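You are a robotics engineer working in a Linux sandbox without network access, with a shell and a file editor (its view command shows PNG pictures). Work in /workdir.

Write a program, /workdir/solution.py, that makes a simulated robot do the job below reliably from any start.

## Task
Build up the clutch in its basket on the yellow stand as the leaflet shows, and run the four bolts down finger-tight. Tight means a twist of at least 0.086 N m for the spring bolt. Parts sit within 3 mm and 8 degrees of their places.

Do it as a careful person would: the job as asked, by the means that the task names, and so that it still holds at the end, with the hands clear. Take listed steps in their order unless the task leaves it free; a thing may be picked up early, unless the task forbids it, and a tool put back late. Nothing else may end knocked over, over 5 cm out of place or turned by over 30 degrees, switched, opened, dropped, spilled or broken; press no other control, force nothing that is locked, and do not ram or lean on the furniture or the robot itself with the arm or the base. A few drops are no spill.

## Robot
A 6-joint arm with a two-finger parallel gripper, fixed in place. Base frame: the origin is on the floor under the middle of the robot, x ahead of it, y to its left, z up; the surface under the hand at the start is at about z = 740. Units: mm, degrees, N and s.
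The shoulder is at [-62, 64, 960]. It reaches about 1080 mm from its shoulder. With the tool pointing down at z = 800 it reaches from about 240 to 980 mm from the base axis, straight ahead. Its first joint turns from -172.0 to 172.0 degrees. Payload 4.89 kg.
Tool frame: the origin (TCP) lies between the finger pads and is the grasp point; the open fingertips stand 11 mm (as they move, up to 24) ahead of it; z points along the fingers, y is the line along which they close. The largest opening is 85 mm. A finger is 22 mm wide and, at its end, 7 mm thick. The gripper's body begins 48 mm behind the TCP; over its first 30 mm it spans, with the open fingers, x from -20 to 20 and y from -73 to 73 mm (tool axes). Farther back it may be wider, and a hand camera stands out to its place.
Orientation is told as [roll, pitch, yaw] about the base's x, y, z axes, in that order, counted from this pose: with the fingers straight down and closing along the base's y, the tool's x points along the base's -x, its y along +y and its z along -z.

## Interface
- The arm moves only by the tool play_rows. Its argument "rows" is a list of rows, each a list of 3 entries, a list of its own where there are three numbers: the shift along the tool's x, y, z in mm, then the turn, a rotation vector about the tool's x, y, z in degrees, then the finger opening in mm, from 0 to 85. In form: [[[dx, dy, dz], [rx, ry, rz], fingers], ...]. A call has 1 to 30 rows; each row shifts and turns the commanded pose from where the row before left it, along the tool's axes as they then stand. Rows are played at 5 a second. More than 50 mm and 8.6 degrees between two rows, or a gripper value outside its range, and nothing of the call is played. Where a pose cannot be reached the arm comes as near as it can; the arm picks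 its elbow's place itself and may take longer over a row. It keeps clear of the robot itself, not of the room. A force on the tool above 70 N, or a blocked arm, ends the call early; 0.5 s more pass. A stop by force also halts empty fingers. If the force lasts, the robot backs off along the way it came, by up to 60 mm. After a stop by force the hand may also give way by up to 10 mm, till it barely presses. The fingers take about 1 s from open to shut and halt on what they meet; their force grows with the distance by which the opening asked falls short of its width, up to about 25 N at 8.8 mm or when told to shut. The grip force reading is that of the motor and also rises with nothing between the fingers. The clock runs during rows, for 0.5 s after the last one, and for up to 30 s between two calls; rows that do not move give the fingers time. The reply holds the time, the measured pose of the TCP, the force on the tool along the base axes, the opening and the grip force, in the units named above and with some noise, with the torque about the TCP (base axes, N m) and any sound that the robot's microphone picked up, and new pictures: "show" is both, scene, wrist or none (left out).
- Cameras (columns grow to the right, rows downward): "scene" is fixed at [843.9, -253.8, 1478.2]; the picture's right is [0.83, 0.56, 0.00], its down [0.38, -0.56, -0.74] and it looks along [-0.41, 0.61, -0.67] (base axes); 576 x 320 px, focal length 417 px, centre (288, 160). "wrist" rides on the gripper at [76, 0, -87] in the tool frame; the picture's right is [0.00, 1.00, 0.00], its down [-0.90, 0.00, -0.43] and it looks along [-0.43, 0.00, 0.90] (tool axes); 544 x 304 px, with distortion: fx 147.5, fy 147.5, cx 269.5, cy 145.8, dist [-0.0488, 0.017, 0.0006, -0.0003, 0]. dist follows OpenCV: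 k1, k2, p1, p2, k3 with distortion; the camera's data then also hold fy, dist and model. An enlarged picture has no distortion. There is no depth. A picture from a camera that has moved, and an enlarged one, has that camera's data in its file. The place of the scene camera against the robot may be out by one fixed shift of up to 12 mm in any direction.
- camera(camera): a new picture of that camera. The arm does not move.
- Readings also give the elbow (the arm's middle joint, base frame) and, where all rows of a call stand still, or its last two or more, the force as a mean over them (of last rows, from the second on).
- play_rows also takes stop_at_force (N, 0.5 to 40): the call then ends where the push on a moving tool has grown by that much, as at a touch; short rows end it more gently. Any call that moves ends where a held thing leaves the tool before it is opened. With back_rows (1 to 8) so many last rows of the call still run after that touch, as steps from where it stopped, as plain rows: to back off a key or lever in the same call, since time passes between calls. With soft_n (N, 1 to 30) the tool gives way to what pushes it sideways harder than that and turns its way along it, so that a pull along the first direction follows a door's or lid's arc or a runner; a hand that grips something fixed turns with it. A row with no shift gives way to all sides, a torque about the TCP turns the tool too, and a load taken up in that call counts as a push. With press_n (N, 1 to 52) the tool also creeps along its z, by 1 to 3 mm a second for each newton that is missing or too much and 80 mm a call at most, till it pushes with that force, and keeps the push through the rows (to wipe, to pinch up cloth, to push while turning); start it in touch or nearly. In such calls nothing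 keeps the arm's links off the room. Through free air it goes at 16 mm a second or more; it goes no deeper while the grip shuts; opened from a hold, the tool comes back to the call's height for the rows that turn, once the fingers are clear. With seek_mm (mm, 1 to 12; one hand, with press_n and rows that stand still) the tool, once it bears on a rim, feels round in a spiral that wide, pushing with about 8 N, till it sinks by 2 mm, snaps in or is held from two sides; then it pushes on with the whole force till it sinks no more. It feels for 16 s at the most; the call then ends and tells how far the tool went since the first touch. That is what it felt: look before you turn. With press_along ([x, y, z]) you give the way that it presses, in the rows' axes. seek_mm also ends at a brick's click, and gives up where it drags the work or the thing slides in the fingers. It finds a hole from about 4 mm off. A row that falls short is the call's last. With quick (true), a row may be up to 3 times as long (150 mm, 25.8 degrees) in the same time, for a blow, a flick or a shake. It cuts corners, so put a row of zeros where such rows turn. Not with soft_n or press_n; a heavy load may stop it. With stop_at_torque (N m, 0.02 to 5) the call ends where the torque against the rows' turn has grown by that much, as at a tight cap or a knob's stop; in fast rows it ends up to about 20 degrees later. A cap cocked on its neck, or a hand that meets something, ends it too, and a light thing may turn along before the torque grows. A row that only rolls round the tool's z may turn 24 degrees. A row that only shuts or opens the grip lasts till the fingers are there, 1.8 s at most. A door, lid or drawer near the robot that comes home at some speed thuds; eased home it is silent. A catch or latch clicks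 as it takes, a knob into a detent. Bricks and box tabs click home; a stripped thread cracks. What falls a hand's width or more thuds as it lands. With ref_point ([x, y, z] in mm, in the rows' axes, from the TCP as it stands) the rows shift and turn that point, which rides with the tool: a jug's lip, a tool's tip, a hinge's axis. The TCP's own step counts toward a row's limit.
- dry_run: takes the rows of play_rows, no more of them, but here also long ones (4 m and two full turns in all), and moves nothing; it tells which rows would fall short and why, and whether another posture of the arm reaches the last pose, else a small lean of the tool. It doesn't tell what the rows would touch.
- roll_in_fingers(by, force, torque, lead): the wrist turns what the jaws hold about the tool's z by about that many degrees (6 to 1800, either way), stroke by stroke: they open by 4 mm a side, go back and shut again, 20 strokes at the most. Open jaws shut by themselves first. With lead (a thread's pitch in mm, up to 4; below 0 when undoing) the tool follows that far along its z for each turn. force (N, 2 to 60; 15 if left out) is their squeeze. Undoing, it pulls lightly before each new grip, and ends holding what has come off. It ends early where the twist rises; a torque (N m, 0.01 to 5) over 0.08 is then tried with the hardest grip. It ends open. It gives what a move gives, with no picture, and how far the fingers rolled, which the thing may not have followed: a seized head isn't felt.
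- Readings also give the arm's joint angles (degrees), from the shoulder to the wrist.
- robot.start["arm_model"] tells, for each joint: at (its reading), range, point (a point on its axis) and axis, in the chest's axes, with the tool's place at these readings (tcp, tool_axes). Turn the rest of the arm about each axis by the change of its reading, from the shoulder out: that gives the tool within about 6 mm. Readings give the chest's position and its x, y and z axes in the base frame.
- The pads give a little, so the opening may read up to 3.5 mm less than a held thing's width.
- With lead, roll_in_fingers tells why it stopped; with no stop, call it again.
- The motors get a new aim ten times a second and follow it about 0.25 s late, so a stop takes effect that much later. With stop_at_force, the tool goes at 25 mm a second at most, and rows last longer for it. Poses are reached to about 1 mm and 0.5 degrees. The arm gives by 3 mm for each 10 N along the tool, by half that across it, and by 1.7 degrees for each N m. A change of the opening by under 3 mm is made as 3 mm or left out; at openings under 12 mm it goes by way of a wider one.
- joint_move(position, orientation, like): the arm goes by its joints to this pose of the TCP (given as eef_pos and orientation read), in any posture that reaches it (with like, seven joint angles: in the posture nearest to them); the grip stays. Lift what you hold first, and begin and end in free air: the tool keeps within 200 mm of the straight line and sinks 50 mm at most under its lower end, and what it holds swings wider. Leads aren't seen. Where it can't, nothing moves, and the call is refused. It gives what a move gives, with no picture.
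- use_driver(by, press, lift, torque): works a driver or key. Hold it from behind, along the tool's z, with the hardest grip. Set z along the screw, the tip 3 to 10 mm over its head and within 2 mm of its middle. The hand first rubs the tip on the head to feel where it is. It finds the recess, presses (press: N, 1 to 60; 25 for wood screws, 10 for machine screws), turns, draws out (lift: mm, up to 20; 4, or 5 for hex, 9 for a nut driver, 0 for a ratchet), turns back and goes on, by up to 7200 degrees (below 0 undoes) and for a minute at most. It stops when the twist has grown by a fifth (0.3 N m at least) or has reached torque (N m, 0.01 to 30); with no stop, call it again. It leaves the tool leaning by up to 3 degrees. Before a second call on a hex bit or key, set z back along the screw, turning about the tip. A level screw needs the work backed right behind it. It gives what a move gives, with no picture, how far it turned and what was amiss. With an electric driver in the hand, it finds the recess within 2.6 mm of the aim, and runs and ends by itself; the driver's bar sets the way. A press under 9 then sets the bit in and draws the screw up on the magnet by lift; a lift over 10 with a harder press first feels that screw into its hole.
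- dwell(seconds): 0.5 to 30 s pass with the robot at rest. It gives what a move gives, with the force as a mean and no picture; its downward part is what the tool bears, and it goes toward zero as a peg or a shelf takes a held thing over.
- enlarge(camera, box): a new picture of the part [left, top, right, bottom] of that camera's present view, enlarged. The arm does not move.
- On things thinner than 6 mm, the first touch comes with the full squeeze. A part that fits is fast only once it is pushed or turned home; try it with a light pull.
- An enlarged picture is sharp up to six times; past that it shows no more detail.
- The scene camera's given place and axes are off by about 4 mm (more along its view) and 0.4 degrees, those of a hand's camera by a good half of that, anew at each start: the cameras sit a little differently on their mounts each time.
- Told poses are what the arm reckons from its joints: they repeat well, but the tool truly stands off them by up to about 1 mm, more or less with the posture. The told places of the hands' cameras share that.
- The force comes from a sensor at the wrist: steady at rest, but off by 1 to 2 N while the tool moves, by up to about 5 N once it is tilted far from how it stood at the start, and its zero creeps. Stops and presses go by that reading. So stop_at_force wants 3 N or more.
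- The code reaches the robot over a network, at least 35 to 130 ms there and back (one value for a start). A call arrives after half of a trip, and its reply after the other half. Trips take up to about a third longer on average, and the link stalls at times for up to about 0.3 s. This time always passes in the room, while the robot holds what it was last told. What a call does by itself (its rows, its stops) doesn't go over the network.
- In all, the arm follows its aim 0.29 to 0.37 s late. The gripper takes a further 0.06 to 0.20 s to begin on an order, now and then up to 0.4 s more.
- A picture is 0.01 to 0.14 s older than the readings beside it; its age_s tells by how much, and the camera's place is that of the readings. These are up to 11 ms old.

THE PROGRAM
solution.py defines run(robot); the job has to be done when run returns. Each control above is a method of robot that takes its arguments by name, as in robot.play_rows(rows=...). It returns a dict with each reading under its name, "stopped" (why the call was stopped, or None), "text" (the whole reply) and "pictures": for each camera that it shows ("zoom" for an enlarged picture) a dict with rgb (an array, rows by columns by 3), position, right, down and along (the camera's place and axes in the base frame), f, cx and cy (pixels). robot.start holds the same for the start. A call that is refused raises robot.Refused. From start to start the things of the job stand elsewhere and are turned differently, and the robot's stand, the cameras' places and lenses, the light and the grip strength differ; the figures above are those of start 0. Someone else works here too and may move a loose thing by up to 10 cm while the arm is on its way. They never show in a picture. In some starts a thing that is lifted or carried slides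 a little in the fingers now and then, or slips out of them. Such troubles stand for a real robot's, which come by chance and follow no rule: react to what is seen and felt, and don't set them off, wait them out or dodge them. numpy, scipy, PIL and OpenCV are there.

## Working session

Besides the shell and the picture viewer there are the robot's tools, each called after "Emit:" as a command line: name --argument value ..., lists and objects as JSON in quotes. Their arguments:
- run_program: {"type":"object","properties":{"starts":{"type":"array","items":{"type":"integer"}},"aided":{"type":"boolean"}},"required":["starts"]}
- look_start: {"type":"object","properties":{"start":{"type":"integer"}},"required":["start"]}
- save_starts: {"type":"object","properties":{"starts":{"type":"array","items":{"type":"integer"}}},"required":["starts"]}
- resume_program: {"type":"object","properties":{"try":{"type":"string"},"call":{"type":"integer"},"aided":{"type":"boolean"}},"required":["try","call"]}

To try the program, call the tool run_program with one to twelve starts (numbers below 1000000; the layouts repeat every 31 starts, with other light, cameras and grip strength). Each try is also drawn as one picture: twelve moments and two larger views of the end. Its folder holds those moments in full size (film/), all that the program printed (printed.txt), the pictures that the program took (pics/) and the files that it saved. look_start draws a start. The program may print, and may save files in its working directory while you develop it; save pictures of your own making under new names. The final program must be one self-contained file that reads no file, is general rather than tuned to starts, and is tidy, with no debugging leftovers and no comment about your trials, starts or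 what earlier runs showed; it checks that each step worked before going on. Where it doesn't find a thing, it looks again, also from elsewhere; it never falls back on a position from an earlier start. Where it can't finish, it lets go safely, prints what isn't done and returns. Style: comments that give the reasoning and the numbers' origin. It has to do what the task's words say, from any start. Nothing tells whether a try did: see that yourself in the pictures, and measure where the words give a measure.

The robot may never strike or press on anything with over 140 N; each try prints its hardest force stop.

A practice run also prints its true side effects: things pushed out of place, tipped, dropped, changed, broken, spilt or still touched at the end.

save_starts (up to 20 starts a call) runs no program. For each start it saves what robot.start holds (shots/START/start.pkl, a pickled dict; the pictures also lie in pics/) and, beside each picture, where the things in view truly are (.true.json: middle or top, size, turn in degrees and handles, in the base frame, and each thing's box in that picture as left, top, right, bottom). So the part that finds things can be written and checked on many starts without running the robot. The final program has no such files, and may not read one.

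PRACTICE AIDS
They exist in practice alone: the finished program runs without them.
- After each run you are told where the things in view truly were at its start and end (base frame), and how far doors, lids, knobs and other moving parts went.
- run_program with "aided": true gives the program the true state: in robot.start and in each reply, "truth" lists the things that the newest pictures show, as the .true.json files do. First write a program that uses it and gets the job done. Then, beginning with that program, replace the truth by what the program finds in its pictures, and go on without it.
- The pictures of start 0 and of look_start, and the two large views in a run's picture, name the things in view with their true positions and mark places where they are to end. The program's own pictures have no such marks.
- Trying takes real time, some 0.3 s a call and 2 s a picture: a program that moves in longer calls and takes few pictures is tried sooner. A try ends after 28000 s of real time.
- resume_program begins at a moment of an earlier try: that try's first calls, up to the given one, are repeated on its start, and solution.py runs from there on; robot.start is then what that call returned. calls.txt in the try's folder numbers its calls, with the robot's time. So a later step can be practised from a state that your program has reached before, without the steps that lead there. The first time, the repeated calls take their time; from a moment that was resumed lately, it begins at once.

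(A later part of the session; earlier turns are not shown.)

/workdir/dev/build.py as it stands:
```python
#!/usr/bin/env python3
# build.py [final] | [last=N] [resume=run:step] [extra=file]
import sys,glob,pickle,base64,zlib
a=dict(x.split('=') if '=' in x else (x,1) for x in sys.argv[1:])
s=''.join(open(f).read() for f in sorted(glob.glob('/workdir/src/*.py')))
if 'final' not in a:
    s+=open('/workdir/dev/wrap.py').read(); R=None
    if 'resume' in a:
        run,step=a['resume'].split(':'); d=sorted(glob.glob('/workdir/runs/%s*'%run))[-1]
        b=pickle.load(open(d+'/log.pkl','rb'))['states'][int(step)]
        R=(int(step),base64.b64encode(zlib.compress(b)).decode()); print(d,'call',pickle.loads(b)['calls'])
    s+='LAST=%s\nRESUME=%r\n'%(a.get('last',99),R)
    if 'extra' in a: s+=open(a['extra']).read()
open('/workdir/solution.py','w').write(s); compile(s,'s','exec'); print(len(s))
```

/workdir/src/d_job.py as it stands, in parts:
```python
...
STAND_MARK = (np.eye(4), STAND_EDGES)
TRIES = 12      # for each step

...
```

```bash
cd /workdir; cat src/c_bench.py
```

```text
# ---------------------------------------------------------------- the bench

CRUISE = TABLE + 140.0       # the empty hand's height on the way, with the fingertips 27 mm over the clutch
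EYE_LEVEL = TABLE + 207.0    # the camera's least height for a close look: the fingertips then pass the clutch

# The camera with its bracket, and the wrist's flange, in the tool frame.
UPPER_BOXES = np.array([([38, -32, -118], [102, 32, -74]), ([-45, -45, -242], [45, 45, -100])], float)
# Extra room wanted round each of hand_boxes and UPPER_BOXES: the pads' place is known best.
ALLOWANCE = np.array([5, 0, 0, 1, 3, 3, 0, 0, 1, 3, 3, 7, 10], float)


class Sighting:
    """Something that looks like a loose part."""

    def __init__(self, kind, spot, score):
        self.kind, self.spot, self.score = kind, spot, score

    def envelope(self):
        """The room that it may take up, to within the sighting's error."""
        kind = self.kind
        radius, top = kind.radius + (4 if isinstance(kind, Turned) else 2), TABLE + 11 + kind.height
        crown = POST_CIRCLE + 6 if kind is HUB else 0
        return self.spot * [1, 1, 0] + shell([(0, TABLE + 19), (radius, TABLE + 19), (crown, top)], spacing=5)


def board_fixtures(left):
    """Points on a board's edge and on what is fixed to it, in the board's frame. The left one has
    three pairs of rails and the washer's pedestal; the right one two pairs and nine pegs."""
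    points = [repeated(4, line([BOARD_HALF, -BOARD_HALF, BOARD_TOP], [BOARD_HALF, BOARD_HALF, BOARD_TOP], 150))[:, :3]]
    for x, y in [(-75, 75), (-75, -75), (75, 75)] if left else [(75, 75), (75, -75)]:
        points += [sheet([x - 52, y + rail - 3, 17], 104 * X, 6 * Y, 3) for rail in (-25, 25)]
    if left:
        points.append(shell([(12, 17), (10, 17), (10, 21), (0, 21)]))
    else:
        for i in (-1, 0, 1):
            for j in (-1, 0, 1):
                radius, top = [(8.0, 23), (7.0, 25), (5.5, 17)][abs(i) + abs(j)]
                points.append(shell([(radius, 11), (radius, top), (0, top)], (48 * i - 75, 48 * j - 75), 1.5))
    return np.vstack(points)


STAND_BODY = np.vstack([sheet([-75, -75, 13], 150 * X, 150 * Y, 3),
                        *[shell([(6, 17), (0, 17)], screw) for screw in product((-64, 64), repeat=2)],
                        shell([(69, GEAR_TOP), (59, FLOOR), (59, RIM), (53.5, RIM), (53.5, FLOOR)], spacing=2.5),
                        shell([(53, FLOOR), (11, FLOOR), (11, SHAFT_TOP), (0, SHAFT_TOP)], spacing=4)])


def best_square(plan, layer, seen, half, yaws, inset, allowed=1.0):
    """Score and pose of the square whose rim, inset wide, best has the layer inside and not outside."""
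    x, y = plan.offsets(1.45 * half + 20)
    found = []
    for yaw in yaws:
        c, s = heading(yaw)[:2]
        out = np.maximum(np.abs(c * x + s * y), np.abs(c * y - s * x)) - half
        score = plan.mean(layer, seen, (out < 0) & (out > -inset)) - plan.mean(layer, seen, (out > 0) & (out < 14))
        i, j = np.unravel_index((score * allowed).argmax(), score.shape)
        found.append((score[i, j], level([*plan.xy[i, j], TABLE], yaw)))
    return max(found, key=lambda t: t[0])


class Bench:
    """What stands where, and how to get about among it."""

    def __init__(self, arm, eyes):
        self.arm, self.eyes = arm, eyes
        self.stand = self.frame = None       # frame: at the stand, x along the boards, y toward the leaflet
        self.boards, self.fixed, self.leaflet = [], np.empty((0, 3)), np.empty((0, 3))
        self.loose, self.doubted = [], []    # sightings: those believed, and those that led to nothing
        self.fitted = []                     # (kind, pose in the stand's frame)
        self.surveys = 0
        self.outdated = False                # things may have moved since the last survey
        self.astray = False                  # the part in turn may lie on the clutch or against it

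    # ---- getting about

    def camera_at(self, eye, yaw, lean=0.0):
        """The tool pose that puts the camera at eye."""
        R = pointing(yaw, lean)
        return pose(eye - R @ CAMERA_AT, R)

    def stops(self, goal, height):
        """The corners of a way to goal, at that height or over it. Places beside the leaflet
        are left and reached straight from the front."""
        far = apart(self.arm.p, goal[:3, 3]) > 150
        ends = [shifted(T, max(0.0, height - T[2, 3]) * Z) for T in (self.arm.aim, goal)]
        fronts = [shifted(T, -far * max(0.0, carry(inverse(self.frame), T[:3, 3])[1] - 40) * self.frame[:3, 1])
                  for T in ends]
        return [ends[0], *fronts, ends[1]]

    def travel(self, goal):
        """Up, across and down, unless it is a short way high over the bench."""
        short = apart(self.arm.p, goal[:3, 3]) < 150 and min(self.arm.p[2], goal[2, 3]) > CRUISE - 25
        self.arm.move(*([] if short else self.stops(goal, CRUISE)), goal)

    def haul(self, goal, grip):
        """Carries a part to goal no higher than need be, so that it hasn't far to fall if it slips:
        40 mm over the boards, which clears all that lies flat, and 9 mm over anything taller."""
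        arm, stops = self.arm, self.stops(goal, 0.0)
        tall = self.obstacles((arm.p + goal[:3, 3]) / 2)
        tall = tall[tall[:, 2] > TABLE + 40]
        tree = cKDTree(tall[:, :2])
        load = np.vstack([carry(grip.H, grip.kind.body[::5])]
                         + [corners_of(*box) for box in np.vstack([hand_boxes(grip.width), UPPER_BOXES])])

        def height(T):
            points = np.vstack([carry(T, load), arm.wrist(T)[0] - 60 * Z])
            below = [tall[near, 2].max(initial=TABLE + 40) for near in tree.query_ball_point(points[:, :2], 25)]
            return T[2, 3] + max(0.0, (below - points[:, 2]).max() + 9)
        way = stops[:1] + [arm.within_reach(T) for a, b in zip(stops, stops[1:]) for T in arm.leg(a, b, 25)]
        heights = np.maximum.accumulate([height(T) for T in way + way[-1:]])[1:]      # it climbs a row early
        arm.move(*[shifted(T, (z - T[2, 3]) * Z) for T, z in zip(way, heights)], goal)

    @property
    def stack(self):
        """How high the basket is filled."""
        return max([FLOOR] + [T[2, 3] + kind.face for kind, T in self.fitted if isinstance(kind, Disc)])

    def ground(self, points):
        """The height of the table, board, stand or stack under each point."""
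        height = np.zeros(np.shape(points)[:-1])
        for T, half, top in [(board, BOARD_HALF, BOARD_TOP) for board in self.boards] + [(self.stand, 75, STAND_TOP)]:
            height[(np.abs(carry(inverse(T), points)[..., :2]) < half).all(-1)] = top
        height[np.linalg.norm((points - self.stand[:3, 3])[..., :2], axis=-1) < 54] = self.stack
        return self.stand[2, 3] + height

    def obstacles(self, near, leave_out=lambda sighting: False):
        clutch = np.vstack([STAND_BODY] + [carry(T, kind.body) for kind, T in self.fitted])
        points = np.vstack([self.fixed, self.leaflet, carry(self.stand, clutch)]
                           + [s.envelope() for s in self.loose if not leave_out(s)])
        # Only tall things matter beyond the fingers' reach, as the hand leans by 63 degrees at most.
        distance = np.hypot(*(points - near)[:, :2].T)
        return points[(distance < 400) & (points[:, 2] - TABLE > 0.25 * (distance - 130))]

    def clearance(self, T, openings, points):
        """By how much the hand at T, at these openings, stays clear of the points and the ground."""
        wrist, beyond = self.arm.wrist(T)
        if beyond is not None or wrist[:, 2].min() < TABLE + 125:      # its housings are up to 60 mm in radius
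            return -np.inf
        if angle_between(wrist[2] - wrist[0], T[:3, 0]) > 150:         # the last joint has +-175 degrees
            return -np.inf
        local, tall = carry(inverse(T), points), points[points[:, 2] > TABLE + 55][::5]
        least = np.linalg.norm(tall[:, None] - wrist, axis=2).min(initial=np.inf) - 70
        local = local[(np.abs(local[:, :2]) < 125).all(1) & (local[:, 2] < 37)]
        for opening in openings:
            for (low, high), allowance in zip(np.vstack([hand_boxes(opening), UPPER_BOXES]), ALLOWANCE):
                corners = carry(T, corners_of(low, high))
                if (corners[:, 2] - self.ground(corners)).min() < allowance + 0.3:
                    return -np.inf
                gaps = np.maximum(low - local, local - high)
                gaps = gaps[gaps.max(1) < allowance + 12]
                if len(gaps):
                    inside = np.minimum(gaps.max(1), 0)
                    least = min(least, (np.linalg.norm(np.maximum(gaps, 0), axis=1) + inside).min() - allowance)
                if least < -1:
                    return least
        return least

    # ---- finding the stand, the boards and the leaflet

    def spot_stand(self, view):
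        """Where a yellow ring of the stand's size surrounds something that isn't yellow; else None."""
        plan = Plan(self.arm.shoulder, 1100, 4.0)
        yellow, seen = plan.lay([view], TABLE + STAND_TOP, lambda v: v.hue["gold"])
        rim, middle, beyond = (plan.mean(yellow, seen, plan.band(*r)) for r in ((68, 82), (0, 50), (112, 130)))
        peaks = plan.peaks(rim - 2 * middle - 2 * beyond, 0.05, 100)
        return np.append(peaks[0][1], TABLE) if peaks else None

    def stand_guesses(self):
        """From the scene camera first, then from the hand camera looking all round."""
        arm = self.arm
        yield self.spot_stand(View(arm.robot.start["pictures"]["scene"]))
        for turn in (0, -90, 90, -160):
            arm.move(pose(arm.p, pointing(arm.azimuth(arm.p) + turn)))
            yield self.spot_stand(self.eyes.look(arm.p - 300 * Z, 1000))
            yield self.spot_stand(View(arm.robot.camera(camera="scene")["pictures"]["scene"]))

    def stand_near(self, guess):
        """Looks down on the guess from 430 mm. Returns the stand's pose, a wide and a near view; else None.
        The guess itself is tried too, since brass bolts in the stand make it hard to spot."""
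        self.arm.move(self.camera_at(guess + 430 * Z, self.arm.azimuth(guess)))
        wide, found = self.eyes.look(guess, 1000), []
        for spot in (self.spot_stand(wide), guess):
            if spot is not None and not (found and apart(found[0][1][:3, 3], spot) < 25):
                view, plan = self.eyes.look(spot, 150), Plan(spot, 140, 1.5)
                yellow, seen = plan.lay([view], TABLE + STAND_TOP, lambda v: v.hue["gold"])
                found.append((*best_square(plan, yellow, seen, 75, range(0, 90, 2), 6), view))
        score, stand, view = max(found, key=lambda t: t[0])
        return (stand, wide, view) if score > 0.3 else None

    def follow_stand(self):
        """The stand is not fixed to the table. Finds it again, with what is in it, in case it has been shifted."""
        self.arm.rise(max(0.0, CRUISE + 60 - self.arm.p[2]), step=35)
        found = self.stand_near(self.stand[:3, 3])
        if not found:
            raise Trouble("the yellow stand is lost from sight")
        stand, _, view = found
        yaw = yaw_of(self.stand)
        stand = level([*stand[:2, 3], self.stand[2, 3]], yaw + wrap(yaw_of(stand) - yaw, 90))
        stand, share = fit([view], STAND_EDGES, stand, [5, 5, 0.01, 0.01, 0.01, 3], (5, 3, 1.5))
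        # From this far one view is good to 2 mm, which is worse than the calibration.
        if share > 0.35 and (apart(stand[:3, 3], self.stand[:3, 3]) > 2.5 or abs(wrap(yaw_of(stand) - yaw)) > 1.5):
            self.stand = stand

    def find_stand(self):
        arm, eyes = self.arm, self.eyes
        arm.opening = 85.0
        arm.rise(max(0.0, TABLE + 340 - arm.p[2]), step=35)      # the leaflet stands 270 mm high
        looks = (self.stand_near(guess) for guess in self.stand_guesses() if guess is not None)
        found = next(filter(None, looks), None)
        if not found:
            raise Trouble("the yellow stand was not found")
        stand, wide, view = found
        floor = view.sample(view.smooth, view.project(carry(stand, arc(25, FLOOR)[None, :, :3])))
        eyes.white = np.median(floor[0], axis=0)
        # The boards lie to the stand's sides, and the robot stands in front of it.
        wood = materials(wide.smooth, eyes.white)["wood"]

        def boards_beside(frame):
            points = carry(frame, np.vstack([sheet([x, -130, BOARD_TOP], 200 * X, 200 * Y, 10) for x in (-360, 160)]))
            points = points[wide.sees(points)]
            return wide.sample(wood, wide.project(points)[None]).mean() if len(points) else 0.0
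        frames = [stand @ level((0, 0, 0), yaw) for yaw in range(0, 360, 90)]
        self.frame = max((F for F in frames if carry(inverse(F), arm.shoulder)[1] < 0), key=boards_beside)
        self.stand = self.frame
        self.calibrate()

    def calibrate(self):
        """Finds how the hand camera sits on its mount, together with the stand's pose, from five
        views with the hand turned and leaning. A touch on the shaft ties the heights to the fingertips."""
        arm, eyes, views = self.arm, self.eyes, []
        top, azimuth = carry(self.stand, SHAFT_TOP * Z), arm.azimuth(self.stand[:3, 3])
        for turn, lean, height, back in ((0, 0, 230, 0), (-100, 0, 150, 0), (100, 0, 150, 0),
                                         (50, 22, 130, 110), (-40, -18, 160, 20)):
            arm.move(self.camera_at(top + height * Z - back * heading(azimuth + turn), azimuth + turn, lean))
            views.append(eyes.look(top - 25 * Z, 85))
        arm.opening = 0.0
        arm.move(pose(top + 90 * Z, pointing(azimuth)), pose(top + 36 * Z, pointing(azimuth)))
        if not arm.feel(-20 * Z, gently=20):
            raise Trouble("the shaft was not where the pictures showed it")
        table = arm.p[2] - tip_reach(0) - SHAFT_TOP
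        arm.opening = 17.0
        arm.rise(70, step=12)
        fingers = eyes.look(arm.p - 20 * Z, 30)

        edges = np.vstack([STAND_EDGES, SHAFT_EDGES])
        x = np.r_[np.zeros(6), self.stand[:3, 3], yaw_of(self.stand)]

        def misses(x):
            # The priors are the stated errors of the mount, and the touch's 0.2 mm.
            parts = [x[:3] / 3, x[3:6] / 0.3, np.full(25, (x[8] - table) / 1.0)]
            for view, points, target, normal in matches:
                view.mend(x[:6])
                parts.append(((view.project(carry(level(x[6:9], x[9]), points)) - target) * normal).sum(1))
            return np.concatenate(parts)
        for reach in (14, 8, 5, 3, 2, 2):
            matches = []
            for view in views:
                view.mend(x[:6])
                seen = edges[view.sees(carry(level(x[6:9], x[9]), edges[:, :3]))]
                target, normal, found = find_edges(view, placed(level(x[6:9], x[9]), seen), reach)
                matches.append((view, seen[found, :3], target[found], normal[found]))
            x = least_squares(misses, x, loss="cauchy", f_scale=max(0.4, reach / 6)).x
        if np.median(np.abs(misses(x))) > 0.6:
            raise Trouble("the views of the stand do not agree")
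        eyes.mount, self.stand = x[:6], level(x[6:9], x[9])
        fingers.mend(eyes.mount)
        eyes.find_pads(fingers)

    def find_furniture(self, views):
        plan = Plan(self.frame[:3, 3], 620, 3.0)
        local = carry(inverse(self.frame), plan.points(TABLE))
        wood, seen = plan.lay(views, TABLE + BOARD_TOP, lambda v: v.hue["wood"])
        self.boards, fixed, yaws = [], [], yaw_of(self.frame) + np.arange(-30, 31, 2)
        for side in (-1, 1):
            allowed = np.hypot(local[..., 0] - 270 * side, local[..., 1]) < 190
            score, board = best_square(plan, wood, seen, BOARD_HALF, yaws, 14, allowed)
            if score < 0.4:
                raise Trouble("a board was not found")
            board[2, 3] = self.stand[2, 3]
            board, _ = fit(views, BOARD_EDGES, board, [9, 9, 0.01, 0.01, 0.01, 3], (8, 4, 2, 1.5))
            self.boards.append(board)
            fixed.append(carry(board, board_fixtures(side < 0)))
        self.fixed = np.vstack(fixed)
        self.frame = level(self.stand[:3, 3], bearing(self.boards[0][:3, 0] + self.boards[1][:3, 0]))

        # The leaflet's foot is a 425 mm line with white paper behind it and none before it.
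        paper, seen = plan.lay(views, TABLE, lambda v: v.hue["grey"])
        allowed = (np.abs(local[..., 0]) < 250) & (local[..., 1] > 90) & (local[..., 1] < 330)
        x, y = plan.offsets(260)
        found = []
        for yaw in yaw_of(self.frame) + np.arange(-30, 31, 2):
            c, s = heading(yaw)[:2]
            along, behind = np.abs(c * x + s * y), c * y - s * x
            inside = (along < 212) & (behind > 0) & (behind < 12)
            around = (along < 240) & (np.abs(behind) < 12) & ~inside
            score = allowed * (plan.mean(paper, seen, inside) - plan.mean(paper, seen, around))
            found += [(peak, level([*xy, TABLE], yaw)) for peak, xy in plan.peaks(score, 0.3, 200)[:1]]
        if found:      # it leans back by 145 mm over its height of 265 mm
            foot = max(found, key=lambda t: t[0])[1]
            self.leaflet = carry(foot, sheet([-220, -3, 0], 440 * X, np.array([0, 148, 272]), 8))

    # ---- finding the parts

    def survey(self):
        """Looks the bench over from four places, which differ from one survey to the next,
        and lists the loose parts."""
        views, yaw = [], yaw_of(self.frame)
        if abs(wrap(yaw - self.arm.azimuth(self.stand[:3, 3]))) > 90:
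            yaw += 180
        x_shift, y_shift = ((0, -20), (110, -100), (-90, 30), (60, -170))[self.surveys % 4]
        self.surveys += 1
        stops = [carry(self.frame, [x + x_shift, y_shift, 0]) for x in (-390, -130, 130, 390)]
        for stop in stops[::1 if apart(stops[0], self.arm.p) < apart(stops[-1], self.arm.p) else -1]:
            self.arm.opening = 85.0
            self.travel(self.camera_at(stop + 330 * Z - 40 * heading(yaw), yaw))
            middle = stop - y_shift * self.frame[:3, 1]
            views += [self.eyes.look(middle + aside * self.frame[:3, 1], 140) for aside in (-140, 130)]
        if not len(self.fixed):
            self.find_furniture(views)
        self.list_parts(views)
        self.outdated = False

    def list_parts(self, views):
        """The best sightings of each kind that is still to be fitted. Large parts come first,
        since their holes and shadows can pass for small ones."""
        self.loose = []
        for kind in KINDS:
            left = kind.count - sum(fitted is kind for fitted, _ in self.fitted)
            if left:
                sightings = [s for view in views for s in self.sightings(kind, view)]
                for sighting in sorted(sightings, key=lambda s: -s.score):
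                    listed = sum(s.kind is kind for s in self.loose)
                    if listed < left and not self.explained(sighting):
                        self.loose.append(sighting)

    def sightings(self, kind, view):
        height, width = view.rgb.shape[:2]
        plan = Plan(view.at_height([width / 2, height / 2], TABLE), 330, 2.0 if kind.radius > 30 else 1.5)
        z = TABLE + 17
        if kind in (BOLT, PIN):      # the stand has the one's colour and its gear the other's, as drawn too
            plan.blind = np.abs(carry(inverse(self.stand), plan.points(z))[..., :2]).max(2) < 79
            plan.blind |= self.on_leaflet(plan.points(z))
        for score, xy in plan.peaks(kind.rate(plan, view, z), kind.least, max(9, kind.radius / 2)):
            # A steep view tells the place better than a slanting one.
            yield Sighting(kind, np.append(xy, z), score * -view.ray(view.project([*xy, z]))[2] * self.trust(kind, xy))

    def trust(self, kind, spot):
        """Falls with each time that a sighting there has led to nothing."""
        return 0.4 ** sum(other.kind is kind and apart(other.spot, spot) < 12 for other in self.doubted)

    def explained(self, sighting):
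        """Whether a sighting is nothing new: listed already, the clutch or the leaflet."""
        kind, spot = sighting.kind, sighting.spot
        for other in self.loose:
            solid = other.kind in (WASHER, HUB, PLATE)
            if (other.kind is kind or solid) and apart(spot, other.spot) < max(15, other.kind.radius):
                return True
        x, y, _ = carry(inverse(self.frame), spot)
        return (abs(x) > 620 or abs(y) > 400 or self.on_leaflet(spot)
                or apart(spot, self.stand[:3, 3]) < (70 if kind is SPRING else 45))

    def on_leaflet(self, points):
        """Which places just over the table are hidden by the leaflet, seen from in front of it."""
        if not len(self.leaflet):
            return False
        along, back = unit(self.leaflet[1] - self.leaflet[0]), points - self.leaflet[0]
        depth = back @ np.cross(Z, along)
        return (depth > 0) & (np.abs(back @ along - 220) < 220 + 0.6 * depth)

    def is_fitted(self, kind, T):
        """Whether a small part at T is one that has been fitted: no other has room that near to it."""
        middle = carry(inverse(self.stand) @ T, kind.middle)
        return isinstance(kind, Turned) and any(
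            other is kind and np.linalg.norm(carry(seat, kind.middle) - middle) < 8 for other, seat in self.fitted)

    def next_sighting(self, kind):
        """Takes the likeliest part of that kind off the list; one that has gone astray comes first."""
        stray = self.search_clutch(kind) if self.astray else None
        if stray:
            return stray
        if self.outdated or not any(s.kind is kind for s in self.loose):
            self.survey()
        sighting = max((s for s in self.loose if s.kind is kind), key=lambda s: s.score, default=None)
        self.astray = sighting is None
        if sighting is None:
            self.doubted = []
            raise Trouble("no %s is in sight" % kind.name)
        self.loose.remove(sighting)
        return sighting

    def search_clutch(self, kind):
        """A sighting of a part that lies on the clutch or against it, where a survey is blind; else None."""
        if kind in (SPRING, BOLT):      # only their places on the stand tell those fitted from the one sought
            self.follow_stand()
        centre = carry(self.stand, (self.stack + 20) * Z)
        views = self.close_views(centre, 150 if isinstance(kind, Disc) else 110)
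        if isinstance(kind, Disc):
            T, share = kind.locate(views, centre, self.ground, within=105)
            found = [Sighting(kind, carry(T, kind.middle), share)] if share > kind.sure else []
        else:
            plan = Plan(centre, 100, 1.5)
            found = [Sighting(kind, np.append(xy, z), score) for z in TABLE + np.arange(8, 100, 6)
                     for score, xy in plan.peaks(sum(kind.rate(plan, view, z) for view in views) / 3, kind.least, 9)]
        for sighting in found:
            sighting.score *= self.trust(kind, sighting.spot)
        return max((s for s in found if s.score > 0.25), key=lambda s: s.score, default=None)

    def look(self, point, radius):
        """A view without the colours of the stand, its gear and the small parts that have been fitted."""
        view = self.eyes.look(point, radius)
        clutch = view.cover(carry(self.stand, arc(56, RIM)[:, :3]))
        for hue, points in (("gold", corners_of([-77, -77, 0], [77, 77, STAND_TOP + 1])),
                            ("dark", shell([(71, STAND_TOP), (71, GEAR_TOP), (60, RIM)], spacing=6))):
            view.hue[hue] *= 1 - view.cover(carry(self.stand, points)) * (1 - clutch)
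        for kind, T in self.fitted:
            if isinstance(kind, Turned):
                swollen = kind.middle + 1.15 * (kind.body - kind.middle)
                view.hue[kind.hue] *= 1 - view.cover(carry(self.stand @ T, swollen))
        return view

    def close_views(self, point, window):
        """Three views of a point, from its sides and from the near side. The hand is turned to keep
        clear of the leaflet, and tipped about the point where the arm can't reach over it."""
        arm, options = self.arm, []
        points, across = self.obstacles(point), heading(bearing(point - arm.shoulder) + 90)
        above = np.append(point[:2], max(EYE_LEVEL, point[2] + 180))
        ways = product((0, 12, -12, 24, -24, -34, -44), (0, -45, 45, -90, 90, -135, 135))
        for tip, turn in sorted(ways, key=lambda way: abs(way[0]) + abs(way[1]) / 8):
            yaw = arm.azimuth(point) + turn
            tipped = pose(point, spin(tip * across)) @ pose(-point)
            poses = [tipped @ self.camera_at(above + aside * heading(yaw + 90) - back * heading(yaw), yaw)
                     for aside, back in ((-85, 0), (0, 70), (85, 0))]
            options.append((min(self.clearance(T, [85.0], points) for T in poses), poses))
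            if options[-1][0] > 6:
                break
        room, poses = max(options, key=lambda option: option[0])
        if room < 0:
            raise Trouble("there is no room to look")
        views = []
        for T in poses[::1 if apart(poses[0][:3, 3], arm.p) < apart(poses[-1][:3, 3], arm.p) else -1]:
            arm.opening = 85.0
            self.travel(T)
            views.append(self.look(point, window))
        return views

    def neighbours(self, kind, T, views):
        """Points that all views show in a small part's colour, other than those of the part at T."""
        middle = carry(T, kind.height / 2 * Z)
        plan = Plan(middle, kind.window, 1.5)
        points = np.vstack([plan.points(z).reshape(-1, 3) for z in np.arange(3, 38, 2.0) + self.stand[2, 3]])
        points = points[points[:, 2] > self.ground(points)]
        found = []
        for other in (SPRING, BOLT, PIN):
            keep = points
            if other is not SPRING:      # shadows, the stand and the washer share the others' colours
                spots = [s.spot for s in self.loose if s.kind is other] + [np.zeros(3)]
                keep = keep[cKDTree(np.array(spots)[:, :2]).query(keep[:, :2])[0] < 22]
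            votes = np.zeros(len(keep))
            for view in views:
                pixels = np.clip(view.project(keep).round().astype(int), 0, np.array(view.rgb.shape[1::-1]) - 1)
                shown = other.mask(view, middle)[pixels[:, 1], pixels[:, 0]] > 0.5
                seen = view.sees(keep)
                votes += np.where(seen, np.where(shown, 1, -9), 0)
            found.append(keep[votes >= 2])
        found = np.vstack(found)
        # The views leave a peak over the part itself; it lies within the part's outline from above.
        own = cKDTree(carry(T, kind.body)[:, :2]).query(found[:, :2])[0] < 2.5
        if isinstance(kind, Turned):
            hull = cv2.convexHull(np.float32(carry(T, kind.body)[:, :2]))
            own |= np.array([cv2.pointPolygonTest(hull, xy, True) > -1.5 for xy in found[:, :2].tolist()], bool)
        return found[~own]

    def free_spots(self, near):
        """Places on the boards with at least 35 mm of bare wood all round, the nearest good ones first."""
        points = np.vstack([self.fixed, carry(self.stand, STAND_BODY)] + [s.envelope() for s in self.loose])
        spots = np.vstack([carry(board, sheet([-110, -110, BOARD_TOP], 220 * X, 220 * Y, 12)) for board in self.boards])
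        room = cKDTree(points[:, :2]).query(spots[:, :2])[0]
        merit, chosen = np.minimum(room, 60) - 0.03 * np.linalg.norm(spots - near, axis=1), []
        for i in np.argsort(-merit):
            if room[i] > 35 and len(chosen) < 3 and all(apart(spots[i], other) > 60 for other in chosen):
                chosen.append(spots[i])
        return chosen
```

```bash
cd /workdir; sed -i 's/^TRIES = 12      # for each step/TRIES = 16      # for each step/' src/d_job.py; python3 dev/build.py final; awk 'length>120' solution.py | wc -l; grep -n "Dbg\|Spy\|pickle\|open(" solution.py; python3 -m pyflakes solution.py 2>&1 | head; cp solution.py dev/final_v3.py
```

```text
109216
0
python3.13: No module named pyflakes
```

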